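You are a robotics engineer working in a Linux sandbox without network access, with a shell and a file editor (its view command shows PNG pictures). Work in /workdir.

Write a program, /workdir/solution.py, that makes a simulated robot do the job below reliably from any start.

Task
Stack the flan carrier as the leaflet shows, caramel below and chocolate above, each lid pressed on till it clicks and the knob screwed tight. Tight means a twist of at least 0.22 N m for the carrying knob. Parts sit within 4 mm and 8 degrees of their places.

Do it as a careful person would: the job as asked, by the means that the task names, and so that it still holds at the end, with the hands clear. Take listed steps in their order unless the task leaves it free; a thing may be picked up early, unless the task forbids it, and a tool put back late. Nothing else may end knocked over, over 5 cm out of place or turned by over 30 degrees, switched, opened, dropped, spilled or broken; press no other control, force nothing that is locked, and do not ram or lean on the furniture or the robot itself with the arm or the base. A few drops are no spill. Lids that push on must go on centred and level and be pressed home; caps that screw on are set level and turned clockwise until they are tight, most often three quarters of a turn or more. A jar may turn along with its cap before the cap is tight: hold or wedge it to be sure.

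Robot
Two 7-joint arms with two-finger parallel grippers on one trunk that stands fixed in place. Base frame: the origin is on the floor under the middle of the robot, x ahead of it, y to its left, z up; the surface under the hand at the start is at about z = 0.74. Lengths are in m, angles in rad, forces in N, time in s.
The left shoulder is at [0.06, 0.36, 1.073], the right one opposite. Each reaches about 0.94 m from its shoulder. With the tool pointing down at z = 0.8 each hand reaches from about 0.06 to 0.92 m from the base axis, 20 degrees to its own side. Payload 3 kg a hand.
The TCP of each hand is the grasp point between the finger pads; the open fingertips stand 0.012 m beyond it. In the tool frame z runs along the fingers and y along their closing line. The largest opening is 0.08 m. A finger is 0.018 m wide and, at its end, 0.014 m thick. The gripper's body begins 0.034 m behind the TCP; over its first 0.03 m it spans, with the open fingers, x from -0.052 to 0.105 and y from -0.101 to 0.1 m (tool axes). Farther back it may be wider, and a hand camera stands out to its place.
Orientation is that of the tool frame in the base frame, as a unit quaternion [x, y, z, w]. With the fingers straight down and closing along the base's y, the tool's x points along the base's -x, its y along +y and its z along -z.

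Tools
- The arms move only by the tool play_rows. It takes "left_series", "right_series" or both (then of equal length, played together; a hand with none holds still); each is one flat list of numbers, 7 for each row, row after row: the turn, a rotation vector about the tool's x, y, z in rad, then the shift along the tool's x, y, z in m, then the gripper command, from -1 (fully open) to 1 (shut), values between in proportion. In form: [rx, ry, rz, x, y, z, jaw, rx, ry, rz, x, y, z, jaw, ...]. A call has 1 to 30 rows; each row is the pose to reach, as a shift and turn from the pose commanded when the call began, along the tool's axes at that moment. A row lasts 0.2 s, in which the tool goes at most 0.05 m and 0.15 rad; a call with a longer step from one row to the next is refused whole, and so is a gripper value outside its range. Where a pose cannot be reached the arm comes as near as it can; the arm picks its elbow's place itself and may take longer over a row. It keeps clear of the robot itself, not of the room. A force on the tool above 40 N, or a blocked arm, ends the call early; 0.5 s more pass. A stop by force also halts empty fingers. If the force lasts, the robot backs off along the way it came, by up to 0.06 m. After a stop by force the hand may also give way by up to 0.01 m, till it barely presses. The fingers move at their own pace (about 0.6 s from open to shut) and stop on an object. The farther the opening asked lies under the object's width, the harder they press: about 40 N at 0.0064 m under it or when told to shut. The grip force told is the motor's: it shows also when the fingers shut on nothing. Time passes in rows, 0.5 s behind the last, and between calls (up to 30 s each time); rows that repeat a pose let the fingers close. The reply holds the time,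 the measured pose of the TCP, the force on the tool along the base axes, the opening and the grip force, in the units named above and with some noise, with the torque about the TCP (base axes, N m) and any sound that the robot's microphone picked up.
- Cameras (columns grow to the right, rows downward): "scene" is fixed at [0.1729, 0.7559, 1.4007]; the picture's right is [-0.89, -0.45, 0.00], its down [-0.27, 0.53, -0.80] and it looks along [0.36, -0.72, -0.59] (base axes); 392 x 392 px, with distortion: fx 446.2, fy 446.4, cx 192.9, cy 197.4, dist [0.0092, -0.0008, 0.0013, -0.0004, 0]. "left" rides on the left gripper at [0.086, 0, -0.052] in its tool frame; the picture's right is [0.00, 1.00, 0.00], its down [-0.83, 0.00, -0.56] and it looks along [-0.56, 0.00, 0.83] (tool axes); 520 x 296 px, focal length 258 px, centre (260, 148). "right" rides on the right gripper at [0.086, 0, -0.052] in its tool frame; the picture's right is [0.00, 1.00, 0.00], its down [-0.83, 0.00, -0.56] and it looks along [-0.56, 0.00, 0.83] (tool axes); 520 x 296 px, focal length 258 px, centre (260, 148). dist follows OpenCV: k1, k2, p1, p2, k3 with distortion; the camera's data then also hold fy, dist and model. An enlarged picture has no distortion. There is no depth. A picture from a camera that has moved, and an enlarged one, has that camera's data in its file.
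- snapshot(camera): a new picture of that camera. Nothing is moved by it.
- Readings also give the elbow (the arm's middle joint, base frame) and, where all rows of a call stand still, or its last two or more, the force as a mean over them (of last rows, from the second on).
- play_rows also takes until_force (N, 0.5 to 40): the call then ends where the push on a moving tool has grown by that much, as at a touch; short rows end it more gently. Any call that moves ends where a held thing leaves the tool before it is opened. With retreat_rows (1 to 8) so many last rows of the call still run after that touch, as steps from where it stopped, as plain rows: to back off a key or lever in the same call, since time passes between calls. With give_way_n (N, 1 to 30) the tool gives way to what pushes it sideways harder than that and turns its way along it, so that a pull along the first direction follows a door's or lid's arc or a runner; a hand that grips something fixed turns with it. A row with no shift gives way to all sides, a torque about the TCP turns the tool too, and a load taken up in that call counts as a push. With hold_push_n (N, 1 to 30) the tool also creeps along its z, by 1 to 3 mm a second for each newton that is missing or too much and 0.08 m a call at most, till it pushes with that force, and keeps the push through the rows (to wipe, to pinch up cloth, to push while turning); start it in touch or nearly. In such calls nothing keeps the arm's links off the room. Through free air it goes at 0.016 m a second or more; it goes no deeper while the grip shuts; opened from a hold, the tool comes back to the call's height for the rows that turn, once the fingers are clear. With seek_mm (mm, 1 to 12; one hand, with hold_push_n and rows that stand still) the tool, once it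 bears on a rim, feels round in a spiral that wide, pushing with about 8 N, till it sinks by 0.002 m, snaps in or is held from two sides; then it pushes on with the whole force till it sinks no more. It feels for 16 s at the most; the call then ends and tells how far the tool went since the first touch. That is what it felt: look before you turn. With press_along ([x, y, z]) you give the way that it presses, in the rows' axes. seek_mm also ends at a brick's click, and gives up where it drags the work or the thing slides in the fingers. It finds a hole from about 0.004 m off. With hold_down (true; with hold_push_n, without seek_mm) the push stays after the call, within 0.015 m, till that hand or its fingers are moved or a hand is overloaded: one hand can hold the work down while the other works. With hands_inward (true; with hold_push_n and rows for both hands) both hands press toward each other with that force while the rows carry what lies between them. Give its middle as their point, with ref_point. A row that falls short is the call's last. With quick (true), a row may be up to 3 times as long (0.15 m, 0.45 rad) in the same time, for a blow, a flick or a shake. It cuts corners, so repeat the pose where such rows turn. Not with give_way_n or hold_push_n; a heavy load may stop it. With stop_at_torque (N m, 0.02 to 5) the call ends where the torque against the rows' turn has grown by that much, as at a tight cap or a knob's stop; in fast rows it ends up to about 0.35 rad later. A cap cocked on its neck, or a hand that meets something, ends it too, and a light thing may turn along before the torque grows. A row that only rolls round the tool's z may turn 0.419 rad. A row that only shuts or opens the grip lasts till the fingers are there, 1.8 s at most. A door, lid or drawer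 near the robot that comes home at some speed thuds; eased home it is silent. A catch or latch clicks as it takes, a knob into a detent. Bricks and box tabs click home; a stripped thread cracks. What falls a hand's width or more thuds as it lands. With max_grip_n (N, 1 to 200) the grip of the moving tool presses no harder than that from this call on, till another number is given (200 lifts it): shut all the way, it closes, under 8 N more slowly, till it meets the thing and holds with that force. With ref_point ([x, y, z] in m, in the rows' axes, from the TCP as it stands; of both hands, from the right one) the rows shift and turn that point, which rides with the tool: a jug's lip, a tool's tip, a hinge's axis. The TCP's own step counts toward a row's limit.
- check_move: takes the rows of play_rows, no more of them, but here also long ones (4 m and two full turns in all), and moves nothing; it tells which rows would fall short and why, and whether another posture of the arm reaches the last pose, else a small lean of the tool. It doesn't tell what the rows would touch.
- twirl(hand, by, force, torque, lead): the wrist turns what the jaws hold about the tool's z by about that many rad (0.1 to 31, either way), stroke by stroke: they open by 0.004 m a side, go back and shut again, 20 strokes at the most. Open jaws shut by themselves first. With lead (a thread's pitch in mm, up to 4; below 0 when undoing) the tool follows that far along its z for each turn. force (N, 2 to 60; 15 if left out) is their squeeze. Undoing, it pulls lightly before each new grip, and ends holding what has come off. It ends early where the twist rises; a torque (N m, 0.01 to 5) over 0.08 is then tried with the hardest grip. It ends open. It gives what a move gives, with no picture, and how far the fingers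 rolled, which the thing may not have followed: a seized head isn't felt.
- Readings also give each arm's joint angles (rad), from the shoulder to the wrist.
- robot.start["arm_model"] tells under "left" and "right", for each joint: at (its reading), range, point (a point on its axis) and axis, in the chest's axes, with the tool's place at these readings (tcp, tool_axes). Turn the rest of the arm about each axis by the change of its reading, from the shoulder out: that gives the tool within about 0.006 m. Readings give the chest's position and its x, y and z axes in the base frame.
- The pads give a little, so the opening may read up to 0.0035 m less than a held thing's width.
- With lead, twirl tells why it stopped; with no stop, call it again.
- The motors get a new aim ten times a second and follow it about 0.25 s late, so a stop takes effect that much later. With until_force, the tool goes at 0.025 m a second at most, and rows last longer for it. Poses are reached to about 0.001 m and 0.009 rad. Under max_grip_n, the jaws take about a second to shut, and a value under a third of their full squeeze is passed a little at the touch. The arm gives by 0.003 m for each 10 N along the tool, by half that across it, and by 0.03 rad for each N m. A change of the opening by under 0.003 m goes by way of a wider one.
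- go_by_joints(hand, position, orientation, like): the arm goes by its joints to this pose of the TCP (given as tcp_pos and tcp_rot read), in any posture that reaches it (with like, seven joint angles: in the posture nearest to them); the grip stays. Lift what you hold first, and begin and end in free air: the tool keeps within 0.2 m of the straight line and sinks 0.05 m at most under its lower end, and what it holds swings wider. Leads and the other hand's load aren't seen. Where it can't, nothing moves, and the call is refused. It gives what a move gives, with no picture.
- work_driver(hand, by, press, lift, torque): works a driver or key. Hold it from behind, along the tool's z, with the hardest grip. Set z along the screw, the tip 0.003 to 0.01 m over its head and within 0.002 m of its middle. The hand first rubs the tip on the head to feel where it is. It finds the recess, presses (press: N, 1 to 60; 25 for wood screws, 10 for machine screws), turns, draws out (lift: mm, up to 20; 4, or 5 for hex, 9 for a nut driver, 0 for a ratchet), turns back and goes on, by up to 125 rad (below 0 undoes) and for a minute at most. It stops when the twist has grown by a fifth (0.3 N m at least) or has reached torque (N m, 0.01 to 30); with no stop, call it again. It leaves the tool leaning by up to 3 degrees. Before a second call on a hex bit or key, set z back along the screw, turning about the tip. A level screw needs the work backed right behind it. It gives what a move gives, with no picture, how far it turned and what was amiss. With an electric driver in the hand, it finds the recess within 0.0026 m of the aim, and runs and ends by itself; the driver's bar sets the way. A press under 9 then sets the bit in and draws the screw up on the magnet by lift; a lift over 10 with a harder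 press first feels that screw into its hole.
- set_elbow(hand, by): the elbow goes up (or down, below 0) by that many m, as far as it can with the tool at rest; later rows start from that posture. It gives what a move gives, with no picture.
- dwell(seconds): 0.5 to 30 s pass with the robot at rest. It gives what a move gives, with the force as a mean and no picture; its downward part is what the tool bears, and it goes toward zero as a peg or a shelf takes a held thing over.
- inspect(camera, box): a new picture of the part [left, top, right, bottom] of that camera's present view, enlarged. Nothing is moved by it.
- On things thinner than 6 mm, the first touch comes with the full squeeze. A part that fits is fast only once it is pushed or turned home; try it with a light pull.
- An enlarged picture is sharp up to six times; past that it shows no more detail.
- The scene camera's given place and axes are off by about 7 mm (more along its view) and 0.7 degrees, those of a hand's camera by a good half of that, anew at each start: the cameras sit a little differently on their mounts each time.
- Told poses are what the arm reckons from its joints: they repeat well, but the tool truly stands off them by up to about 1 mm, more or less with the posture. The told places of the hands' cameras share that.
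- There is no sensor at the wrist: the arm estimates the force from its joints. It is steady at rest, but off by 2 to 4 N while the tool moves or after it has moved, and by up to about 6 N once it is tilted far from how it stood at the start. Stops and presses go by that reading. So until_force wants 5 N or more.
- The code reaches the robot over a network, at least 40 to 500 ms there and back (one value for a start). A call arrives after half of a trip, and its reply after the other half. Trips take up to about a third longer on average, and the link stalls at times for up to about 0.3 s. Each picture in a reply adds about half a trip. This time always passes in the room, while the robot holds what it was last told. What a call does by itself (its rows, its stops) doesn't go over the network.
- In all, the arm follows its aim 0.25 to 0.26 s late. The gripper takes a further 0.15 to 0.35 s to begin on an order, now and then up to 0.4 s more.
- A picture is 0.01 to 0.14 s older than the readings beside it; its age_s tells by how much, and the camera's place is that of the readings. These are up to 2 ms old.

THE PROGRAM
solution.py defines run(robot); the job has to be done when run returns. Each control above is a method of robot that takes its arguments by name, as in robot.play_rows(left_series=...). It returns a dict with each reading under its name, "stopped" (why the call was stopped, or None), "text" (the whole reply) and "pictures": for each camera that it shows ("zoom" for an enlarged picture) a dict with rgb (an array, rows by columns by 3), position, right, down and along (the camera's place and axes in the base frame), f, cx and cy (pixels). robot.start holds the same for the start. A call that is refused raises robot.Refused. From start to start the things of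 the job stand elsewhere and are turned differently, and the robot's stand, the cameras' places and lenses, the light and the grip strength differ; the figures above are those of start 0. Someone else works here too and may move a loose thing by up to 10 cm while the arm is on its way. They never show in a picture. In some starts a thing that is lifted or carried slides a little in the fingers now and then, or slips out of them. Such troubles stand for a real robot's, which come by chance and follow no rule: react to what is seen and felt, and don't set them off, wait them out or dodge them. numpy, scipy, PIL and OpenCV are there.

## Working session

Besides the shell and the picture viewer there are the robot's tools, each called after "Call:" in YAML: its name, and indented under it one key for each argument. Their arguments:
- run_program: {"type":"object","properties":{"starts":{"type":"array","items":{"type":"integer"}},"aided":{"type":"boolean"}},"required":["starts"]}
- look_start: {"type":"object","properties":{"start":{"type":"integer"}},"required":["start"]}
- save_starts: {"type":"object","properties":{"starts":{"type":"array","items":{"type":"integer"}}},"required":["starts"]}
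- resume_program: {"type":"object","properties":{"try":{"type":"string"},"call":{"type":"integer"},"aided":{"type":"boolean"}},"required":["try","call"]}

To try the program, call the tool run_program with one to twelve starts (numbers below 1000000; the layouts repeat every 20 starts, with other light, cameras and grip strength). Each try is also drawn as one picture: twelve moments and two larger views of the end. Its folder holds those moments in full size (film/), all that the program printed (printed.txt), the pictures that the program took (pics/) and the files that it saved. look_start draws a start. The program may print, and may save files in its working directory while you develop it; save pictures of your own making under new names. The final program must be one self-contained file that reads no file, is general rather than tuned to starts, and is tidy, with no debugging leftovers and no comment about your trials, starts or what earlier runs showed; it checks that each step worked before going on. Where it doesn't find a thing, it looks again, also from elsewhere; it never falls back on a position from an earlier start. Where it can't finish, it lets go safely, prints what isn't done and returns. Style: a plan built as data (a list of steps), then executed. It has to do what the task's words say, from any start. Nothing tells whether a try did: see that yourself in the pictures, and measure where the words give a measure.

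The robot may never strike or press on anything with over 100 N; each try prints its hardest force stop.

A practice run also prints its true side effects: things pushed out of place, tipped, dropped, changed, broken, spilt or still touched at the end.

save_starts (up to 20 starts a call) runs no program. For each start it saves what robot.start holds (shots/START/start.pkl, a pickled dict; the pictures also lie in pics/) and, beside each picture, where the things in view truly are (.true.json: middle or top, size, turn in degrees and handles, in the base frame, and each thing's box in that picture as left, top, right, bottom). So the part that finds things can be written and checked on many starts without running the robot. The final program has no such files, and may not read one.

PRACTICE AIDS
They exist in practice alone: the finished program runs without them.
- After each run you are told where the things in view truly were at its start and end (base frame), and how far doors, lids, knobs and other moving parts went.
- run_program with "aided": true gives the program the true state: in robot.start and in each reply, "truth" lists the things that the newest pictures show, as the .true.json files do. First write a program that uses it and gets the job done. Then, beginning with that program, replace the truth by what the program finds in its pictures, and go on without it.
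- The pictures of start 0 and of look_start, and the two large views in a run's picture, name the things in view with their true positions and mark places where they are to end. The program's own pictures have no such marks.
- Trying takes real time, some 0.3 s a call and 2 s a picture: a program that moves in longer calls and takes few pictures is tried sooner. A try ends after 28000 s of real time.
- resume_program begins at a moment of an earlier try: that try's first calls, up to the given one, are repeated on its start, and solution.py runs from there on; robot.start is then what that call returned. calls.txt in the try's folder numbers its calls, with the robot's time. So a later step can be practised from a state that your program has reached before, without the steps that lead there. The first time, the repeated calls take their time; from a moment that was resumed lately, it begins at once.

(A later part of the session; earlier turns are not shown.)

```bash
cd /workdir; cat src/a_head.py src/b_vision.py
```

```text
"""Stacks the flan carrier: spacers, racks, cups, lids, washer and carrying knob.

The hand cameras survey the table and are calibrated on what they see. Each part is
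found again just before it is gripped, measured in the fingers, set on its measured
place under a force guard, and looked at before the next step begins.
"""
import math
from dataclasses import dataclass, field, replace
from functools import cached_property
from itertools import chain, product
from typing import Optional

import cv2
import numpy as np
from scipy import ndimage
from scipy.optimize import least_squares
from scipy.sparse.csgraph import connected_components
from scipy.spatial import cKDTree
from scipy.spatial.transform import Rotation

TABLE = 0.74
TAU = 2 * math.pi
UP = np.array([0.0, 0.0, 1.0])
DOWN = np.diag([-1.0, 1.0, -1.0])
rad = math.radians


# ---------------------------------------------------------------- the parts

@dataclass(frozen=True)
class Kind:
    """A part as upright cylinders (radius, bottom, top), with where it is gripped."""
    name: str
    colour: str
    count: int
    drums: tuple
    radius: float
    height: float
    grip_height: float = 0.0
    grip_width: float = 0.0


RING_OFFSET = 0.048
RING = (0.0286, 0.0241, 0.0016, 0.0038)
CUP_DRUMS = ((0.0247, 0.0406, 0.0395),)
LID_DRUMS = ((0.0292, 0.001, 0.0073), (0.0076, 0.009, 0.022))
KNOB_DRUMS = ((0.0115, 0.0005, 0.02), (0.0075, 0.02, 0.04), (0.0175, 0.04, 0.053))

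BASE = Kind("base", "steel", 1, ((0.0757, 0.0075, 0.008), (0.0035, 0.008, 0.136)), 0.076, 0.137)
SHORT = Kind("short spacer", "black", 1, ((0.0096, 0.0004, 0.0197),), 0.01, 0.02, 0.018, 0.02)
LONG = Kind("long spacer", "black", 1, ((0.0096, 0.0, 0.039),), 0.01, 0.04, 0.036, 0.02)
RACK = Kind("rack", "blue", 2, ((0.0105, 0.0005, 0.0217),), 0.077, 0.022, 0.02, 0.022)
CARAMEL = Kind("caramel cup", "caramel", 3, CUP_DRUMS, 0.027, 0.04, 0.037, 0.054)
CHOCOLATE = Kind("chocolate cup", "chocolate", 3, CUP_DRUMS, 0.027, 0.04, 0.037, 0.054)
YELLOW = Kind("yellow lid", "yellow", 3, LID_DRUMS, 0.03, 0.023, 0.023, 0.016)
RED = Kind("red lid", "red", 3, LID_DRUMS, 0.03, 0.023, 0.023, 0.016)
WASHER = Kind("washer", "green", 1, ((0.0132, 0.0, 0.0075),), 0.014, 0.008, 0.0138, 0.028)
KNOB = Kind("knob", "black", 1, KNOB_DRUMS, 0.019, 0.054, 0.0495, 0.037)
FINGER = Kind("finger", "black", 2, ((0.0105, 0.0, 0.06),), 0.0105, 0.06)
LOOSE = (SHORT, LONG, RACK, CARAMEL, CHOCOLATE, YELLOW, RED, WASHER, KNOB)


@dataclass(eq=False)
class Part:
    """A part's pose: the middle of its underside and its axes, in the base frame."""
    kind: Kind
    pos: np.ndarray
    rot: np.ndarray = field(default_factory=lambda: np.eye(3))
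    score: float = 0.0

    @property
    def yaw(self):
        return math.atan2(self.rot[1, 0], self.rot[0, 0])

    @property
    def tilt(self):
        return math.acos(min(1.0, self.rot[2, 2]))

    @property
    def middle(self):
        return self.pos + self.rot[:, 2] * (self.kind.drums[0][1] + self.kind.drums[-1][2]) / 2

    def follow(self, old, new):
        """This part after the frame that it rides on has gone from old to new."""
        change = new.rot @ old.rot.T
        return replace(self, pos=new.pos + change @ (self.pos - old.pos), rot=change @ self.rot)


class Trouble(Exception):
    """An attempt at a step did not work."""


class FellShort(Trouble):
    """A hand did not get where it was sent."""


class Astray(Trouble):
    """A part has left the fingers and is not known to be at its place."""

    def __init__(self, part, why):
        super().__init__(f"the {part.kind.name} {why}")
        self.part = part


def best(parts):
    return max(parts, key=lambda part: part.score)


def turn(vector):
    return Rotation.from_rotvec(vector).as_matrix()


def spin(yaw):
    return turn([0.0, 0.0, yaw])


def heading(angle):
    return np.array([math.cos(angle), math.sin(angle), 0.0])


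def wrap(angle, period=TAU):
    return (angle + period / 2) % period - period / 2


def gap(a, b):
    """Distance of two points seen from above."""
    return math.hypot(a[0] - b[0], a[1] - b[1])


def at_height(point, z):
    return np.array([point[0], point[1], z])


def circle(radius, count):
    angles = np.linspace(0, TAU, count, endpoint=False)
    return radius * np.stack([np.cos(angles), np.sin(angles), 0 * angles], 1)

# ---------------------------------------------------------------- pictures

# Per colour: hue range, least saturation, brightness range (1 is the table's), and
# the mix of red, green and blue that falls off across the part's outline.
COLOURS = {
    "red": ((-40, 18), 0.3, (0.47, 9), (1, -1, 0)),
    "caramel": ((22, 39), 0.5, (0.45, 9), (1, 0, -1)),
    "yellow": ((36, 60), 0.36, (0.45, 9), (0.5, 0.5, -1)),
    "green": ((75, 195), 0.2, (0.2, 9), (-0.5, 1, -0.5)),
    "blue": ((205, 250), 0.3, (0.2, 1.45), (-0.7, -0.3, 1)),
    "chocolate": ((-45, 30), 0.17, (0, 0.6), (-0.2, -0.4, -0.4)),
    "black": ((-60, 300), 0.0, (0, 0.55), (-0.33, -0.33, -0.33)),
}


class Lens:
    """What has been learnt about one hand camera: its colour cast and its mounting."""

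    def __init__(self):
        self.white = None
        self.shift = np.zeros(3)
        self.twist = np.zeros(3)

    def balance(self, pictures):
        """Takes the commonest light colour, the table's, as white."""
        pixels = np.concatenate([p["rgb"][40:200:4, 120:400:4].reshape(-1, 3) for p in pictures])
        light = pixels.mean(1)
        low, high = np.percentile(light, (50, 90))
        self.white = np.median(pixels[(light >= low) & (light <= high)], 0)


def camera_of(picture):
    """The camera's place, and its axes as rows, as the robot tells them."""
    axes = np.array([picture["right"], picture["down"], picture["along"]], float)
    return np.array(picture["position"], float), Rotation.from_matrix(axes).as_matrix()


class View:
    """One picture with its camera and the fingers that stand in it."""

    def __init__(self, picture, lens, fingers=()):
        self.lens, self.fingers = lens, fingers
        self.rgb = (picture["rgb"] / lens.white).astype(np.float32)
        self.height, self.width = self.rgb.shape[:2]
        self.told_eye, self.told_axes = camera_of(picture)
        self.f = float(picture["f"])
        self.centre = np.array([picture["cx"], picture["cy"]], float) - 0.5
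        self.masks = {}
        self.remount()

    def remount(self):
        self.eye = self.told_eye + self.lens.shift @ self.told_axes
        self.axes = turn(self.lens.twist) @ self.told_axes

    def project(self, points):
        local = (points - self.eye) @ self.axes.T
        return self.centre + self.f * local[..., :2] / np.maximum(local[..., 2:], 1e-3)

    def rays(self, pixels):
        flat = (pixels - self.centre) / self.f
        return np.concatenate([flat, np.ones_like(flat[..., :1])], -1) @ self.axes

    def on_level(self, pixel, z):
        ray = self.rays(np.asarray(pixel, float))
        return self.eye + ray * (z - self.eye[2]) / min(ray[2], -1e-3)

    def scale(self, point):
        """Pixels per metre at a point."""
        return self.f / max((point - self.eye) @ self.axes[2], 0.02)

    def inside(self, pixels, border=2):
        return ((pixels >= border) & (pixels < [self.width - border, self.height - border])).all(-1)

    def sample(self, image, pixels):
        return cv2.remap(image, pixels.astype(np.float32), None, cv2.INTER_LINEAR,
                         borderMode=cv2.BORDER_REPLICATE)

    @cached_property
    def hsv(self):
        """Hue, saturation and brightness, with shadows wider than a part evened out."""
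        hue, saturation, value = cv2.split(
            cv2.cvtColor(cv2.GaussianBlur(self.rgb, (0, 0), 0.7), cv2.COLOR_RGB2HSV))
        size = int(np.clip(0.085 * self.scale(self.on_level(self.centre, TABLE + 0.06)), 45, 181))
        shade = cv2.morphologyEx(value, cv2.MORPH_CLOSE, np.ones((size, size)))
        return (hue + 60) % 360 - 60, saturation, value / cv2.blur(shade, (15, 15)).clip(0.6, 1.0)

    def mask(self, colour):
        if colour not in self.masks:
            hue, saturation, value = self.hsv
            hues, least, values, _ = COLOURS[colour]
            found = ((hue >= hues[0]) & (hue <= hues[1]) & (saturation >= least)
                     & (value >= values[0]) & (value <= values[1]))
            if colour == "black":
                found &= saturation * value < 0.14
            self.masks[colour] = found.astype(np.float32)
        return self.masks[colour]


# ---------------------------------------------------------------- fitting outlines

def solids(kind, whole=False):
    """A part's bodies as (centre, outer radius, inner radius, bottom, top).

    A cup is known by its flan alone; whole asks for the steel round it too.
    """
    if whole and kind.drums is CUP_DRUMS:
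        return [(np.zeros(3), kind.radius, 0.0, 0.0, kind.height)]
    bodies = [(np.zeros(3), r, 0.0, low, high) for r, low, high in kind.drums]
    if kind is RACK:
        bodies += [(centre, *RING) for centre in circle(RING_OFFSET, 3)]
    return bodies


def hits(part, eye, rays, limit=1e3, whole=False):
    """Which rays from the eye meet the part within limit times their length."""
    start, rays = (eye - part.pos) @ part.rot, rays @ part.rot
    fall = np.where(np.abs(rays[:, 2]) < 1e-6, 1e-6, rays[:, 2])
    met = np.zeros(len(rays), bool)
    for centre, outer, inner, low, high in solids(part.kind, whole):
        enter, leave = np.sort([(z - start[2]) / fall for z in (low, high)], 0).clip(0, limit)
        a, b = [(start - centre)[:2] + rays[:, :2] * t[:, None] for t in (enter, leave)]
        share = np.clip(-(a * (b - a)).sum(1) / (((b - a) ** 2).sum(1) + 1e-12), 0, 1)
        nearest = np.linalg.norm(a + (b - a) * share[:, None], axis=1)
        farthest = np.maximum(np.linalg.norm(a, axis=1), np.linalg.norm(b, axis=1))
        met |= (enter < leave) & (nearest < outer) & (farthest > inner)
    return met


def outline(part, view, others=()):
    """The points of a part's silhouette that nothing hides, their pixels and outward normals."""
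    eye = (view.eye - part.pos) @ part.rot
    points, outward, along = [], [], []
    for centre, outer, inner, low, high in solids(part.kind):
        to_eye = eye - centre
        bearing = math.atan2(to_eye[1], to_eye[0])
        half = math.acos(min(1.0, outer / max(math.hypot(*to_eye[:2]), 1e-6)))
        angles = np.linspace(-math.pi, math.pi, int(24 + outer * 1200), endpoint=False)
        radial = np.stack([np.cos(bearing + angles), np.sin(bearing + angles), 0 * angles], 1)
        rims = [(outer, 1, np.where(np.abs(angles) < half, low, high))]
        if inner:
            rims.append((inner, -1, np.where(np.abs(angles) < half, high, low)))
        for radius, sign, z in rims:
            points.append(centre + radius * radial + np.outer(z, UP))
            outward.append(sign * radial)
            along.append(np.cross(UP, radial))
        z = np.arange(low + 0.0015, high - 0.001, 0.002)
        for side in (-half, half) if half > 0.3 else ():
            points.append(centre + outer * heading(bearing + side) + np.outer(z, UP))
            outward.append(np.tile(heading(bearing + side), (len(z), 1)))
            along.append(np.tile(UP, (len(z), 1)))
    points, outward, along = (np.concatenate(v) @ part.rot.T for v in (points, outward, along))
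    points += part.pos
    pixels = view.project(points)
    tangent, out = [view.project(points + 1e-4 * d) - pixels for d in (along, outward)]
    normals = tangent[:, ::-1] * [1, -1] / (np.linalg.norm(tangent, axis=1)[:, None] + 1e-12)
    normals *= np.sign((normals * out).sum(1))[:, None]
    keep = view.inside(pixels)
    beside = view.rays(pixels + normals * 0.0008 * view.scale(part.pos))
    single = part.kind is BASE or len(solids(part.kind)) == 1
    for body in view.fingers if single else (part, *view.fingers):
        keep &= ~hits(body, view.eye, beside)
    for other in others:
        if other.kind is not part.kind or np.linalg.norm(other.pos - part.pos) > 0.02:
            keep &= ~hits(other, view.eye, points - view.eye, 0.99, True)
    return points[keep], pixels[keep], normals[keep]


def find_edges(view, colour, pixels, normals, reach):
    """Per outline point, how far along its normal the edge lies, and whether there is one."""
    steps = np.arange(-reach - 2, reach + 2.01, 0.5)
    across = normals[:, ::-1] * [1, -1]
    lines = pixels[:, None] + steps[None, :, None] * normals[:, None]
    left, middle, right = (view.sample(view.rgb, lines + k * across[:, None]) for k in (-1, 0, 1))
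    profile = (left + middle + right) / 3
    if colour not in ("steel", "black", "chocolate"):
        profile /= profile.mean(2, keepdims=True) * 0.8 + 0.2
    slope = ndimage.gaussian_filter1d(profile, 1.6, axis=1, order=1) * 2
    favour = np.exp(-0.5 * (steps / reach) ** 2) * (np.abs(steps) <= reach)
    if colour == "steel":
        crossing = ndimage.gaussian_filter1d(left - right, 1.6, axis=1)
        strength = np.linalg.norm(slope, axis=2) - np.linalg.norm(crossing, axis=2)
        least = 0.015
    else:
        strength, least = -slope @ np.array(COLOURS[colour][3]), 0.02
        favour = favour * (0.15 + view.sample(view.mask(colour), lines - 2 * normals[:, None]))
    found = np.argmax(strength * favour, 1).clip(1, len(steps) - 2)
    rows = np.arange(len(found))
    for _ in range(3):
        rise = strength[rows, found + 1] - strength[rows, found - 1]
        peak = strength[rows, found] >= np.maximum(strength[rows, found + 1], strength[rows, found - 1])
        found = np.where(peak, found, found + np.sign(rise).astype(int)).clip(1, len(steps) - 2)
    inner, top, outer = (strength[rows, found + k] for k in (-1, 0, 1))
    offset = steps[found] + 0.25 * (inner - outer) / np.minimum(inner - 2 * top + outer, -1e-9)
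    return offset, (top > least) & (top >= inner) & (top >= outer)


def fit(part, views, freedom="xy", reaches=(0.006, 0.003, 0.0012), riders=(), others=()):
    """Moves a part till its outline lies on the edges in the views.

    freedom names what may change: shifts x, y, z and turns a, b, c about those axes.
    Riders move with the part and are fitted too; others only hide it. The outline
    may swell or shrink a little, as blur and light make it seem to.
    Edges are sought within each reach in turn. The score is the share of the outline
    that edges confirm to within half the last reach.
    """
    free = ["xyzabc".index(letter) for letter in freedom]
    first = part
    for reach in reaches:
        group = [part] + [rider.follow(first, part) for rider in riders]
        found, total = [], 0
        for view in views:
            for member in group:
                points, pixels, normals = outline(member, view, [*group, *others])
                if len(points):
                    scale = view.scale(member.middle)
                    offset, good = find_edges(view, member.kind.colour, pixels, normals,
                                              max(reach * scale, 3.0))
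                    edges = pixels + offset[:, None] * normals
                    found.append((view, points[good] - part.pos, edges[good], normals[good],
                                  max(reaches[-1] / 4 * scale, 0.5)))
                    total += len(points)
        if sum(len(entry[1]) for entry in found) < 8:
            return replace(part, score=0.0)

        def motion(values):
            change = np.zeros(6)
            change[free] = values[1:]
            return part.pos + change[:3] / 1000, turn(change[3:] / 30)

        def misses(values):
            pos, rot = motion(values)
            swell = 1.5 * math.tanh(values[0])
            return np.concatenate([np.full(6, values[0] / 2)] + [
                ((view.project(pos + points @ rot.T) - edges) * normals).sum(1) / noise + swell
                for view, points, edges, normals, noise in found])

        result = least_squares(misses, np.zeros(1 + len(free)), loss="cauchy",
                               f_scale=max(1.0, reach * 500), max_nfev=15, ftol=1e-4)
        pos, rot = motion(result.x)
        part = Part(part.kind, pos, rot @ part.rot, np.sum(np.abs(result.fun[6:]) < 2) / total)
    return part


def coverage(part, view, others=()):
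    """The share of the part's unhidden silhouette that shows its colour, and that area."""
    _, pixels, _ = outline(part, view)
    if len(pixels) < 8:
        return 0.0, 0.0
    low, high = pixels.min(0), pixels.max(0)
    grid = np.stack(np.meshgrid(*np.linspace(low, high, 40).T), -1)
    rays = view.rays(grid.reshape(-1, 2)) * view.f / view.scale(part.middle)
    within = hits(part, view.eye, rays)
    for other in (*others, *view.fingers):
        within &= ~hits(other, view.eye, rays, 0.9, True)
    if not within.any():
        return 0.0, 0.0
    shown = view.sample(view.mask(part.kind.colour), grid).ravel()[within].mean()
    return shown, within.mean() * np.prod(high - low)


def convincing(part, view, others=()):
    """Whether outline and colour together bear out a fitted part."""
    shown = coverage(part, view, others)[0]
    log("   seen", part, f"cover {shown:.2f}")  #D
    return min(part.score, shown) > 0.3 and part.score + shown > 1.1


def peaks(votes):
    """The indices of the few highest summits of a map."""
    summits = votes == ndimage.maximum_filter(votes, 7)
    return [tuple(index) for index in np.argwhere(summits)[np.argsort(-votes[summits])[:4]]]


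def level_grid(centre, span, cell):
    steps = np.arange(-span, span + cell / 2, cell)
    x, y = np.meshgrid(steps, steps)
    return centre + np.stack([x, y, 0 * x], -1)


def rack_matches(rack, view, riders=(), span=0.0):
    """Poses within span of a rack in which it and its riders lie best on their colours."""
    grid = level_grid(rack.pos, span, 0.005)
    turns = [spin(rad(angle)) for angle in range(0, 360 if riders else 120, 4)]
    votes = np.zeros((len(turns), *grid.shape[:2]))
    for part in (rack, *riders):
        marks = np.concatenate([centre + circle(outer - 0.0025, 16) + high * UP
                                for centre, outer, _, _, high in solids(part.kind)])
        marks = part.pos - rack.pos + marks @ part.rot.T
        mask = cv2.GaussianBlur(view.mask(part.kind.colour), (0, 0), 0.003 * view.scale(part.pos))
        for vote, rot in zip(votes, turns):
            pixels = view.project(grid.reshape(-1, 1, 3) + marks @ rot.T)
            vote += view.sample(mask, pixels).sum(1).reshape(vote.shape)
    return [Part(RACK, grid[index], turns[votes.argmax(0)[index]] @ rack.rot)
            for index in peaks(votes.max(0))]


def detect(view, kind, z=TABLE):
    """All parts of one kind that stand upright at height z in a view."""
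    found = []
    count, _, stats, centres = cv2.connectedComponentsWithStats(
        (view.mask(kind.colour) > 0).astype(np.uint8))
    for label in range(1, count):
        area = stats[label, cv2.CC_STAT_AREA]
        if area < 20:
            continue
        part = Part(kind, np.zeros(3))
        part.pos = at_height(view.on_level(centres[label], z + part.middle[2]), z)
        if gap(part.pos, view.eye) > 0.8:
            continue
        rough = area / view.scale(part.pos) ** 2 / (kind.radius * (kind.radius + kind.height / 2))
        if not (0.1 if kind is RACK else 0.5) < rough < 6:
            continue
        if kind is RACK:
            part = rack_matches(part, view)[0]
        if not 0.5 < area / (coverage(part, view)[1] + 1) < 1.8:
            continue
        part = fit(part, [view], "xyc" if kind is RACK else "xy")
        shown, expected = coverage(part, view)
        part.score *= shown * min(1.0, 1.25 * expected / area)
        if part.score > 0.4 and view.inside(view.project(part.middle), 6):
            found.append(part)
    return found


def plate_map(view, grid):
    """How well a circle of the base plate's size fits round each point of a level grid."""
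    cell = gap(grid[0, 0], grid[0, 1])
    pixels = view.project(grid)
    image = cv2.GaussianBlur(view.sample(view.rgb, pixels), (0, 0), 0.8)
    slope = cv2.Sobel(image, cv2.CV_32F, 1, 0) + 1j * cv2.Sobel(image, cv2.CV_32F, 0, 1)
    square = (slope ** 2).sum(2)
    square *= view.inside(pixels, 4) / (np.abs(square) + 0.05)
    span = np.arange(-int(BASE.radius / cell) - 3, int(BASE.radius / cell) + 4) * cell
    offset = span[None] + 1j * span[:, None]
    ring = np.exp(-0.5 * ((np.abs(offset) - BASE.radius) / cell) ** 2)
    ring = ring / ring.sum() * np.exp(2j * np.angle(offset))
    return sum(cv2.filter2D(np.float32(a), -1, np.float32(b), borderType=cv2.BORDER_CONSTANT)
               for a, b in ((square.real, ring.real), (square.imag, ring.imag)))


def plate_matches(views, around, span):
    """The likeliest places of the bare base within span of a point."""
    grid = level_grid(at_height(around, TABLE + 0.008), span + BASE.radius, 0.0025)
    votes = sum(np.maximum(plate_map(view, grid), 0) ** 2 for view in views)
    return [Part(BASE, at_height(grid[index], TABLE)) for index in peaks(ndimage.gaussian_filter(votes, 1))]


def gather(views, kinds):
    """Joins the sightings of all views into parts; returns each with its sightings."""
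    groups = []
    for view in views:
        for kind in kinds:
            for part in detect(view, kind):
                for group in groups:
                    if group[0][1].kind is kind and gap(group[0][1].pos, part.pos) < 0.02:
                        group.append((view, part))
                        break
                else:
                    groups.append([(view, part)])
    joined = []
    for group in groups:
        centre = np.median([part.pos for _, part in group], 0)
        group = [(view, part) for view, part in group if gap(part.pos, centre) < 0.014]
        if group:
            weight = sum(part.score ** 3 for _, part in group)
            joined.append((replace(best(part for _, part in group), pos=centre, score=weight), group))
    joined.sort(key=lambda entry: -entry[0].score)
    kept = []
    for part, group in joined:
        if all(gap(part.pos, other.pos) > 0.03 for other, _ in kept):
            kept.append((part, group))
    return kept


def calibrate(lenses, sightings):
    """Finds how the cameras sit on their mounts from parts seen in several views."""
    sightings = [group for group in sightings if len(group) > 2]
    views = list({id(view): view for group in sightings for view, _ in group}.values())
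    for _ in range(2):
        seen = [(views.index(view), n, part.middle[2], *view.project(part.middle))
                for n, group in enumerate(sightings) for view, part in group]
        seen = np.array(seen)
        which, spot = seen[:, 0].astype(int), seen[:, 1].astype(int)

        def misses(values):
            for lens, mount in zip(lenses, values[:6 * len(lenses)].reshape(-1, 6)):
                lens.shift, lens.twist = mount[:3] / 1000, mount[3:] / 500
            points = np.c_[values[6 * len(lenses):].reshape(-1, 2)[spot] / 1000, seen[:, 2]]
            result = np.zeros((len(seen), 2))
            for n, view in enumerate(views):
                view.remount()
                result[which == n] = view.project(points[which == n]) - seen[which == n, 3:]
            return np.r_[result.ravel() / 0.5, values[:6 * len(lenses)] / 8]

        first = np.concatenate([np.r_[lens.shift * 1000, lens.twist * 500] for lens in lenses]
                               + [np.median([p.pos[:2] for _, p in group], 0) * 1000
                                  for group in sightings])
        misses(least_squares(misses, first, loss="soft_l1", max_nfev=40).x)
        spots = [np.median([view.on_level(pixel, z) for view, z, pixel in
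                            ((views[int(r[0])], r[2], r[3:]) for r in seen[spot == n])], 0)
                 for n in range(len(sightings))]
        sightings = [[(view, fit(Part(part.kind, at_height(centre, TABLE), part.rot), [view],
                                 "xyc" if part.kind is RACK else "xy", (0.004, 0.0015)))
                      for view, part in group] for centre, group in zip(spots, sightings)]


def stereo(first, second):
    """Points of whatever two views from side by side both show."""
    if (second.eye - first.eye) @ first.axes[0] < 0:
        first, second = second, first
    baseline = np.linalg.norm(second.eye - first.eye)
    right = (second.eye - first.eye) / baseline
    down = np.cross(first.axes[2], right)
    u, v = np.meshgrid(np.arange(-128, first.width + 128), np.arange(first.height))
    flat = (np.stack([u, v], -1) - first.centre) / first.f
    rays = flat @ [right, down] + np.cross(right, down)
    pixels = [view.project(view.eye + rays) for view in (first, second)]
    one, two = [(view.sample(view.rgb, grid) * 150).clip(0, 255).astype(np.uint8)
                for view, grid in zip((first, second), pixels)]
    matcher = cv2.StereoSGBM_create(0, 128, 5, 600, 2400, 1, 0, 12, 60, 1)
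    shift = matcher.compute(one, two) / 16
    back = matcher.compute(cv2.flip(two, 1), cv2.flip(one, 1))[:, ::-1] / 16
    match = (u + 128 - np.rint(shift).astype(int)).clip(0, u.shape[1] - 1)
    slope = cv2.Sobel(cv2.GaussianBlur(np.float32(one), (0, 0), 1), cv2.CV_32F, 1, 0)
    good = ((shift > 12) & (np.abs(back[v, match] - shift) < 1)
            & (np.linalg.norm(slope, axis=2) > 20)
            & first.inside(pixels[0], 4) & second.inside(pixels[1][v, match], 4))
    return first.eye + rays[good] * (first.f * baseline / shift[good])[:, None]


def standing(points, cell=0.008):
    """Thins stereo points to one per cell, keeping only what rises from the table."""
    corner = np.array([0.1, -1.0, TABLE + 0.022])
    counts, _ = np.histogramdd((points - corner) / cell,
                               [np.arange(n + 1) for n in (140, 250, 42)])
    filled = counts >= 3
    labels, _ = ndimage.label(ndimage.binary_dilation(filled, iterations=2))
    return corner + (np.argwhere(filled & np.isin(labels, labels[:, :, :3])) + 0.5) * cell



def without_specks(cloud, least=25):
    """The points of a cloud that belong to clusters of some size."""
    tree = cKDTree(cloud)
    _, labels = connected_components(tree.sparse_distance_matrix(tree, 0.0145))
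    return cloud[np.bincount(labels)[labels] >= least]
```

```bash
cd /workdir; cat src/c_arm.py src/d_scene.py
```

```text
# ---------------------------------------------------------------- the arms

@dataclass(frozen=True, eq=False)
class Pose:
    """A place of the TCP. At yaw 0 the camera is on the robot's side; tilt is about the closing line."""
    pos: np.ndarray
    yaw: float = 0.0
    tilt: float = 0.0

    @property
    def rot(self):
        return spin(self.yaw) @ turn([0.0, self.tilt, 0.0]) @ DOWN

    def at(self, z):
        return replace(self, pos=at_height(self.pos, z))

    def raised(self, by):
        return self.at(self.pos[2] + by)

    def toward(self, goal, step, swing=0.12):
        """Even steps from here to a goal."""
        shift, yaw, tilt = goal.pos - self.pos, goal.yaw - self.yaw, goal.tilt - self.tilt
        count = math.ceil(max(np.linalg.norm(shift) / step, math.hypot(yaw, tilt) / swing, 1))
        return [Pose(self.pos + shift * share, self.yaw + yaw * share, self.tilt + tilt * share)
                for share in np.arange(1, count + 1) / count]


# The hand as boxes in its own axes: body, bracket, camera and wrist.
HAND = (((-0.024, -0.102, -0.1), (0.024, 0.102, -0.034)),
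        ((-0.053, -0.018, -0.09), (0.0, 0.018, -0.044)),
        ((0.0, -0.023, -0.1), (0.107, 0.023, -0.038)),
        ((-0.06, -0.06, -0.28), (0.06, 0.06, -0.1)))
CORNERS = np.array([corner for box in HAND for corner in product(*zip(*box))])


def clearance(poses, points, opening, load=None):
    """The least distance of the hand, with its load, from the points and the table in any of the poses."""
    boxes = [*HAND, ((-0.011, -opening / 2 - 0.024, -0.034), (0.011, opening / 2 + 0.024, -0.008)),
             ((-0.009, -opening / 2 - 0.014, -0.008), (0.009, opening / 2 + 0.014, 0.012))]
    if load:
        boxes.append(((-load.radius, -load.radius, 0.0), (load.radius, load.radius, load.grip_height)))
    least = 0.05
    for pose in poses:
        rot = pose.rot
        least = min(least, pose.pos[2] + (CORNERS @ rot[2]).min() - TABLE)
        local = (points[(np.abs(points - pose.pos)[:, :2] < 0.25).all(1)] - pose.pos) @ rot
        for low, high in boxes if len(local) else ():
            outside = np.maximum(low - local, local - high)
            depth = np.minimum(outside.max(1), 0)
            least = min(least, (np.linalg.norm(outside.clip(0), axis=1) + depth).min())
    return least


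class Arm:
    """One arm with its gripper and camera. held is the gripped part where it now is."""

    def __init__(self, robot, side):
        self.robot, self.side = robot, side
        self.sign = 1 if side == "left" else -1
        self.shoulder = np.add(robot.start["chest position"], [0.06, 0.36 * self.sign, 0.0])
        self.lens = Lens()
        self.jaw = -1.0
        self.held = None
        self.lean = 0.0
        self.heard = ""
        self.read(robot.start)
        eye, axes = camera_of(robot.start["pictures"][side])
        self.mount = axes @ (self.pos - eye), axes @ self.rot

    def place(self, pos, rot):
        if self.held:
            self.held = self.held.follow(Part(FINGER, self.pos, self.rot), Part(FINGER, pos, rot))
        self.pos, self.rot = pos, rot

    def read(self, reply):
        self.place(np.array(reply[self.side + "_tcp_pos"], float),
                   Rotation.from_quat(reply[self.side + "_tcp_rot"]).as_matrix())
        self.force = np.array(reply[self.side + "_contact_force"], float)  #D
        self.joints = reply[self.side + "_joint angles"]
        self.twist = reply[self.side + "_torque"][2]
        self.width = reply[self.side + "_gripper_width"]
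        self.heard += "".join(line for line in reply["text"].splitlines() if line.startswith("heard"))
        trace(self, reply)  #D
        return reply

    def azimuth(self, point):
        return math.atan2(point[1] - self.shoulder[1], point[0] - self.shoulder[0])

    def unwound(self, yaw, point):
        """The yaw counted as the wrist, whose range is lopsided, has to take it."""
        middle = self.azimuth(point) - self.sign * rad(45)
        return middle + wrap(yaw - middle)

    @property
    def pose(self):
        yaw = self.unwound(math.atan2(-self.rot[0, 1], self.rot[1, 1]), self.pos)
        return Pose(self.pos, yaw, math.asin(-self.rot[:, 2] @ heading(yaw)))

    def reaches(self, pose):
        axis = pose.rot[:, 2]
        wrist = pose.pos - 0.207 * axis - self.shoulder
        stretch = math.hypot(wrist @ axis, np.linalg.norm(np.cross(wrist, axis)) - 0.088)
        twist = pose.yaw - self.azimuth(pose.pos) + self.sign * rad(45)
        return 0.235 < stretch < 0.708 and abs(twist) < rad(152)

    def pose_for(self, point, yaw):
        """The pose, at a yaw, that puts the underside of the held part at a point."""
        pose = Pose(point, yaw, self.lean)
        return replace(pose, pos=point - pose.rot @ self.rot.T @ (self.held.pos - self.pos))

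    def play(self, poses, **options):
        """Plays one row for each pose; a row that would be too long goes as far as it may."""
        rows, row = [], np.zeros(6)
        for pose in poses:
            step = np.r_[Rotation.from_matrix(self.rot.T @ pose.rot).as_rotvec(),
                         self.rot.T @ (pose.pos - self.pos)] - row
            row = row + step / max(1, np.linalg.norm(step[:3]) / 0.145, np.linalg.norm(step[3:]) / 0.048)
            rows += [*row, self.jaw]
        return self.play_rows(rows, **options)

    def play_rows(self, rows, **options):
        reply = self.read(self.robot.play_rows(
            **{self.side + "_series": [float(value) for value in rows]}, **options))
        if self.held and self.width < self.held.kind.grip_width - 0.007:
            lost = self.held
            log("SLIP", self.side, lost, self.pos, reply["stopped"])  #D
            self.let_go(lost.kind.grip_width + 0.012 - self.width)
            raise Astray(lost, "slipped out of the fingers")
        return reply

    def stay(self, rows=1, **options):
        return self.play_rows([0, 0, 0, 0, 0, 0, self.jaw] * rows, **options)

    def move(self, *goals, step=0.04, rest=1, **options):
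        """Goes through the goals in straight lines and rests for some rows; returns the last reply."""
        route = [self.pose]
        for goal in goals:
            route += route[-1].toward(goal, step)
        route = route[1:] + route[-1:] * rest
        for first in range(0, len(route), 25):
            reply = self.play(route[first:first + 25], **options)
            if reply["stopped"]:
                break
        return reply

    def go(self, *goals):
        """Moves through free air, and checks that the hand has arrived."""
        stopped = self.move(*goals, rest=2)["stopped"]
        if not stopped and np.linalg.norm(self.pos - goals[-1].pos) > 0.01:
            self.move(self.pose.at(max(self.pos[2], goals[-1].pos[2])), goals[-1], rest=2)
        if np.linalg.norm(self.pos - goals[-1].pos) > 0.01:
            raise FellShort(f"the {self.side} hand did not get where it was sent")

    @property
    def clicked(self):
        return self.heard.rfind("snap") > self.heard.rfind("pop")

    @property
    def elbow_is_out(self):
        """An elbow that has drifted sideways winds the shoulder up to its stop."""
        return abs(self.joints[2]) > 0.6

    def raise_elbow(self):
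        log("elbow", self.side, self.joints)  #D
        self.read(self.robot.set_elbow(hand=self.side, by=0.3))

    def settle(self, goal):
        """Works off what a move has left over."""
        for share in (0.9, 0.7, 0.7):
            if gap(self.pos, goal.pos) < 0.0004:
                break
            self.move(replace(goal, pos=self.pos + share * (goal.pos - self.pos)), step=0.003)

    def feel(self, *goals, step=0.005, expected=0.0):
        """Moves slowly through the goals, or to a touch; tells whether it touched.

        A stop farther than expected from the end counts as a touch only if it repeats.
        """
        for _ in range(5):
            before = self.pos
            if not self.move(*goals, step=step, until_force=6)["stopped"]:
                return False
            goals = goals[-1:]
            if (np.linalg.norm(self.pos - before) < 0.003
                    or np.linalg.norm(self.pos - goals[0].pos) < expected):
                break
            self.move(self.pose.raised(0.001))
        return True

    def set_opening(self, width):
        self.jaw = float(np.clip(1 - width / 0.04, -1, 1))

    def shut(self, **options):
        self.set_opening(0)
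        self.stay(2, **options)

    def let_go(self, margin=0.012):
        self.held = None
        self.set_opening(self.width + margin)
        self.stay(2)

    def snapshot(self):
        """A picture, and where the fingers stand in it. The camera's place also tells the hand's."""
        picture = traced(self.robot.snapshot(camera=self.side))["pictures"][self.side]
        eye, axes = camera_of(picture)
        self.place(eye + self.mount[0] @ axes, axes.T @ self.mount[1])
        upright = self.rot @ DOWN
        fingers = [Part(FINGER, self.pos + self.rot @ [0, y * (self.width / 2 + 0.007), 0.013], upright)
                   for y in (-1, 1)]
        return picture, self.lens, fingers

    def look(self):
        return View(*self.snapshot())

# ---------------------------------------------------------------- the stack

@dataclass(frozen=True)
class Step:
    """One step of the leaflet: what is done with which part, and where.

    The place is a height over the table, with the rack and ring it belongs to.
    drop is how far above it the part is let go at the least.
    """
    action: str
    kind: Kind
    height: float
    tier: Optional[int] = None
    ring: Optional[int] = None
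    drop: float = 0.001


@dataclass(frozen=True, eq=False)
class Stack:
    """The base, the steps that have put parts on it, and how its two racks are turned."""
    base: Part
    yaws: tuple
    steps: tuple = ()

    def plus(self, step):
        return replace(self, steps=(*self.steps, step))

    def turned(self, tier, yaw):
        return replace(self, yaws=(*self.yaws[:tier], wrap(yaw), *self.yaws[tier + 1:]))

    def under(self, rack, tier):
        """The stack moved and turned so that one of its racks is the given one."""
        return replace(self.turned(tier, rack.yaw), base=Part(BASE, at_height(rack.pos, TABLE)))

    def place_of(self, step):
        yaw = self.yaws[step.tier or 0]
        pos = at_height(self.base.pos, TABLE + step.height)
        if step.ring is not None:
            pos += RING_OFFSET * heading(yaw + step.ring * TAU / 3)
        return Part(step.kind, pos, spin(yaw))

    @cached_property
    def parts(self):
        return [self.base, *map(self.place_of, self.steps)]

    @property
    def top_tier(self):
        return max((step.tier for step in self.steps if step.tier is not None), default=None)

    def showing(self, tier):
        """A rack and what shows on it: its lids, and the cups that have none yet."""
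        uppermost = {step.ring: step for step in self.steps if step.tier == tier}
        return [self.place_of(step) for step in uppermost.values()]

    def fit_tier(self, tier, view, others=(), freedom="xyc"):
        """One rack, with what it carries, as a view shows it."""
        rack, *riders = self.showing(tier)
        return fit(rack, [view], freedom, (0.008, 0.005, 0.003), riders, [*others, *self.parts])

    def measured(self, view, others=(), span=0.0):
        """The stack as a view shows it within span of its place, or None. The top rack may have spun."""
        tier = self.top_tier
        if tier is None:
            guesses = [self.base, *(plate_matches([view], self.base.pos, span) if span else ())]
            base = best(fit(guess, [view], others=[*others, *self.parts]) for guess in guesses)
            log("base", base, self.base)  #D
            return replace(self, base=base) if base.score > 0.5 else None
        known, *riders = self.showing(tier)
        even = len(riders) % 3 == 0 and len({rider.kind for rider in riders}) < 2
        rack = best(self.under(replace(guess, rot=spin(guess.yaw + third * TAU / 3)), tier)
                    .fit_tier(tier, view, others)
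                    for guess in (known, *rack_matches(known, view, riders, span))
                    for third in range(1 if even else 3))
        stack = self.under(rack, tier)
        base = best(fit(guess, [view], others=[*others, *stack.parts]) for guess in (self.base, stack.base))
        log("tier", tier, rack, known, base, self.base)  #D
        if rack.score < 0.5 or base.score < 0.3 or gap(base.pos, rack.pos) > 0.005:
            return None
        return replace(stack, base=base)

    def found(self, view, others=()):
        """Like measured, but searches round about too: someone may have moved the base."""
        return self.measured(view, others) or self.measured(view, others, 0.15)

    def with_lower_rack(self, view):
        """The stack with its lower rack measured by what shows of it under the upper one."""
        rack = best(self.turned(0, self.yaws[0] + rad(angle)).fit_tier(0, view, freedom="c")
                    for angle in (0, 15, -15, 30, -30, 45, -45, 60))
        log("lower", rack, self.showing(0)[0])  #D
        return self.turned(0, rack.yaw) if rack.score > 0.5 else self

    def shows(self, step, view):
        """Whether a view shows a step's part at its place, and all others in its rack at theirs."""
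        in_ring = step.ring is not None
        for place in self.showing(step.tier)[1:] if in_ring else [self.place_of(step)]:
            others = [part for part in self.parts if np.linalg.norm(part.pos - place.pos) > 0.001]
            seen = fit(place, [view], "xy" if in_ring else "z", (0.005, 0.003), others=others)
            if not convincing(seen, view, others) or np.linalg.norm(seen.pos - place.pos) > 0.006:
                return False
        return True


# ---------------------------------------------------------------- the table

# Survey stations as (x, y, tilt). Each gives two pictures from side by side.
STATIONS = {"left": ((0.42, 0.42, 12), (0.42, 0.06, 12), (0.62, 0.06, -8), (0.62, 0.42, -8)),
            "right": ((0.42, -0.2, 12), (0.62, -0.2, -8))}
# Viewpoints on the stack as (turn of the hand, way back from the rod, height over the top rack).
OVERLOOKS = ((0, 0.035, 0.19), (50, 0.035, 0.19), (-50, 0.035, 0.19),
             (0, 0.07, 0.3), (70, 0.07, 0.3), (-70, 0.07, 0.3))
SURVEY_HEIGHT = 1.12
HOVER = TABLE + 0.14
KIT_SPREAD = 0.58
# The score of a part that has just been handled, and is to be taken before its likes.
SET_DOWN = 100.0


def surface(part):
    """Points on a part's upper rims, for keeping clear of it."""
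    points = [centre + circle(outer, 16) + z * UP
              for centre, outer, _, low, high in solids(part.kind, True)
              for z in np.arange(high, low, -0.012)]
    return part.pos + np.concatenate(points) @ part.rot.T


def apart_from(part, cloud):
    """The points of a cloud that are not a part's own."""
    return cloud[(np.linalg.norm((cloud - part.pos)[:, :2], axis=1) > part.kind.radius + 0.018)
                 | (cloud[:, 2] > part.pos[2] + part.kind.height + 0.03)]


class Scene:
    """What is known of the table: loose parts, the stack, and other things."""

    def __init__(self, robot):
        self.arms = [Arm(robot, "left"), Arm(robot, "right")]
        self.loose = []
        self.phantoms = []
        self.stack = None
        self.cloud = np.zeros((0, 3))
        self.spots = []
        self.centre = np.array([0.6, 0.1, TABLE])
        self.facing = math.pi

    # ------------------------------------------------------------ moving about

    def obstacles(self, without=None):
        parts = [*self.stack.parts, *self.loose] if self.stack else []
        cloud = apart_from(without, self.cloud) if without else self.cloud
        return np.concatenate([cloud] + [surface(part) for part in parts if part is not without])

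    def nearest_arm(self, point):
        return min(self.arms, key=lambda arm: gap(arm.shoulder, point))

    def park(self, arm):
        home = Pose(np.array([0.52, 0.56 * arm.sign, SURVEY_HEIGHT]))
        if np.linalg.norm(arm.pos - home.pos) > 0.03:
            self.cross(arm, home)

    def travel(self, arm, goal):
        """Takes a hand to a goal once the other one is out of the way; if it falls short, by way of home."""
        for other in self.arms:
            if other is not arm:
                self.park(other)
        try:
            self.cross(arm, goal)
        except FellShort:
            log("fell short", arm.joints)  #D
            self.park(arm)
            self.cross(arm, goal)

    def cross(self, arm, goal):
        """Goes up, across and down, at the lowest height that is clear."""
        here, points = arm.pose, self.obstacles()
        load = arm.held.kind if arm.held else None
        for z in np.arange(HOVER, 1.2, 0.03):
            start, end = here.at(max(z, here.pos[2])), goal.at(max(z, goal.pos[2]))
            if clearance([start, *start.toward(end, 0.015)], points, 0.08, load) > 0.03:
                break
        else:
            start, end = here.at(SURVEY_HEIGHT), goal.at(SURVEY_HEIGHT)
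        if arm.elbow_is_out:
            arm.move(start)
            arm.raise_elbow()
        arm.go(start, end, goal)

    def overlook(self, arm, raised=False):
        """Yields views of the whole stack from one side after another; raised skips the near ones."""
        yaw, top = arm.pose.yaw, TABLE + (0.09 if self.stack.top_tier else 0.028)
        for angle, back, up in OVERLOOKS[3 * raised:]:
            pose = Pose(at_height(self.stack.base.pos, top + up) - back * heading(yaw + rad(angle)),
                        yaw + rad(angle))
            if arm.reaches(pose):
                self.travel(arm, pose)
                yield arm.look()

    def find_stack(self, arm):
        """Looks at the stack from above and measures it; returns the view that showed it."""
        for view in self.overlook(arm, raised=bool(arm.held)):
            stack = self.stack.found(view, [arm.held] if arm.held else [])
            if stack:
                self.stack = stack
                return view
        raise Trouble("the base was not found")

    # ------------------------------------------------------------ loose parts

    def survey(self):
        """Looks over the table with both hands, calibrates their cameras and maps it."""
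        pairs, views = [], []
        for arm in self.arms:
            arm.go(arm.pose.at(SURVEY_HEIGHT))
        for arm in self.arms[::-1]:
            shots = []
            for x, y, tilt in STATIONS[arm.side]:
                for side in (0.035, -0.035):
                    self.travel(arm, Pose(np.array([x, y + side, SURVEY_HEIGHT]), 0.0, rad(tilt)))
                    shots.append(arm.snapshot())
            count = len(shots)
            for yaw, z in ((0, 0.99), (75, 0.93), (-75, 0.93)):
                self.travel(arm, Pose(np.array([0.48, 0.04 + 0.16 * arm.sign, z]), rad(yaw)))
                shots.append(arm.snapshot())
            arm.lens.balance([shot[0] for shot in shots])
            own = [View(*shot) for shot in shots]
            pairs += zip(own[0:count:2], own[1:count:2])
            views += own
        calibrate([arm.lens for arm in self.arms], [group for _, group in gather(views, LOOSE)])
        base = best(fit(guess, views) for guess in plate_matches(views, self.centre, 0.35))
        self.centre = base.pos
        found = [part for part, _ in gather(views, LOOSE) if BASE.radius < gap(part.pos, base.pos) < KIT_SPREAD]
        for kind in LOOSE:
            self.loose += [part for part in found if part.kind is kind and part.score > 0.25][:kind.count]
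        self.cloud = standing(np.concatenate([stereo(*pair) for pair in pairs]))
        for part in (base, *self.loose):
            self.cloud = apart_from(part, self.cloud)
        self.cloud = without_specks(self.cloud)
        self.face_leaflet(base)
        self.stack = Stack(base, (self.facing, self.facing))
        sure = [part.pos for part in self.loose if part.score > 0.8]
        self.spots = [(a + 2 * b) / 3 for a in sure for b in sure]
        report(self)  #D

    def face_leaflet(self, base):
        """Takes the reader's side of the carrier from the plane of the leaflet behind it."""
        x, y, z = (self.cloud - base.pos).T
        plane = np.stack([np.ones_like(y), y, z], 1)
        within = (x > 0.1) & (x < 0.45) & (np.abs(y) < 0.17) & (z > 0.06)
        if within.sum() > 100:
            slope = least_squares(lambda k: plane[within] @ k - x[within], [0.2, 0.0, 0.5],
                                  loss="cauchy", f_scale=0.005).x[1]
            self.facing = math.pi - math.atan(slope)

    def notice(self, view, others=()):
        """Brings the list of loose parts up to date; returns those that the view shows."""
        hiding = [*self.stack.parts, *others, *view.fingers]
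        seen = [part for kind in LOOSE for part in detect(view, kind)
                if gap(part.pos, self.centre) < KIT_SPREAD
                and not any(hits(other, view.eye, (part.middle - view.eye)[None], whole=True)[0]
                            for other in hiding)]
        seen = [part for part in seen
                if not any(other.score > part.score and overlap(other, part) for other in seen)
                and part.score > 0.15 * sum(other.kind is part.kind and overlap(other, part)
                                            for other in self.phantoms) + 0.3]
        for part in seen:
            same = [other for other in self.loose if overlap(other, part)]
            if all(other.kind is part.kind or other.score < part.score for other in same):
                if not any(other.kind is part.kind for other in same): log("   new", part)  #D
                earlier = max((other.score for other in same if other.kind is part.kind), default=0)
                self.loose = [other for other in self.loose if other not in same]
                self.loose.append(replace(part, score=part.score + earlier))
        return seen

    def search(self, near):
        """Takes note of the parts from one viewpoint after another, beginning near a place; yields each view."""
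        grid = [np.array([x, y, 0.0]) for x in (0.36, 0.54, 0.72) for y in (-0.3, -0.08, 0.14, 0.36, 0.55)]
        points = [near + [-0.06, 0, 0]] + sorted(grid, key=lambda point: gap(point, near))
        for z, yaw in ((1.04, 0), (0.99, 70), (0.99, -70)):
            for point in points:
                pose = Pose(at_height(point, z), rad(yaw), rad(12))
                arm = self.nearest_arm(point)
                if arm.reaches(pose) and clearance([pose], self.obstacles(), 0.08) > 0.03:
                    self.travel(arm, pose)
                    yield self.notice(arm.look())

    def ways_to_take(self, part):
        """The grips on a part that have room for the hand, as (room, arm, pose); leaning ones only at need."""
        points = self.obstacles(without=part)
        points = points[np.linalg.norm((points - part.pos)[:, :2], axis=1) < 0.25]
        ways = []
        for tilts in ((0,), (-10, 10, -20, 20, -28, 28)):
            ways += [(clearance([pose, *pose.toward(hovering(pose), 0.03)], points, opening_for(part.kind)), arm, pose)
                     for arm in self.arms for pose in grips(arm, part, tilts)
                     if clearance([hovering(pose)], points, 0.08) > 0.006]
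            if any(room > 0.004 for room, _, _ in ways):
                break
        return [way for way in ways if way[0] > (-0.012 if part.score > 0.8 else 0)]

    def choose_grip(self, kind, placers, tried):
        """The part, arm and pose that promise the best grip on a kind of part, or None.

        placers are the arms that reach the part's place. Poses that were tried count for less.
        """
        def cost(way):
            part, room, arm, pose = way
            return (-min(room, 0.02) - 4 * min(room, 0.007) + 0.04 * abs(pose.tilt)
                    + 0.002 * abs(pose.yaw - arm.azimuth(part.pos))
                    + 0.01 * gap(arm.shoulder, part.pos)
                    + 0.015 * (arm not in placers or pose.tilt != 0)
                    + 0.01 * sum(gap(old.pos, pose.pos) < 0.02 and abs(old.yaw - pose.yaw) < rad(35)
                                 for old in tried)
                    - 0.2 * min(part.score, 0.9) - 0.05 * (part.score >= SET_DOWN))

        ways = [(part, *way) for part in self.loose if part.kind is kind for way in self.ways_to_take(part)]
        if ways:
            part, _, arm, pose = min(ways, key=cost)
            return part, arm, pose
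        return None

    def free_spot(self, arm, placers):
        """A pose that stands the hand's load on a free spot from which a placer can take it."""
        kind, points = arm.held.kind, self.obstacles()

        def merit(spot):
            room = np.linalg.norm((points - spot)[:, :2], axis=1).min() - kind.radius
            handy = any(0.38 < gap(placer.shoulder, spot) < 0.75 for placer in placers)
            return min(room, 0.03) - 0.03 * gap(spot, arm.pos) + 0.1 * handy - (room < 0.005)

        for spot in sorted(self.spots, key=merit, reverse=True):
            for yaw in (0, 30, -30, 60, -60, 90, -90):
                pose = arm.pose_for(spot, arm.pose.yaw + rad(yaw))
                if arm.reaches(pose) and clearance([pose.raised(by) for by in (0, 0.04, 0.08, 0.12)],
                                                   points, opening_for(kind)) > 0.008:
                    return pose
        raise Trouble("there is no free spot on the table")


def overlap(a, b):
    return gap(a.pos, b.pos) < max(a.kind.radius, b.kind.radius, 0.02)


def hovering(pose):
    return pose.at(max(HOVER, pose.pos[2] + 0.08))


def opening_for(kind):
    return min(kind.grip_width + 0.02, 0.08)


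def grips(arm, part, tilts):
    """The poses, at some tilts in degrees, in which an arm can grip a part."""
    point = part.pos + part.kind.grip_height * UP
    poses = [Pose(point + 0.009 * abs(math.sin(rad(tilt))) * UP, arm.azimuth(point) + rad(yaw), rad(tilt))
             for tilt in tilts for yaw in range(-180, 181, 30 if tilt else 15)]
    return [pose for pose in poses if arm.reaches(pose) and arm.reaches(hovering(pose))]
```

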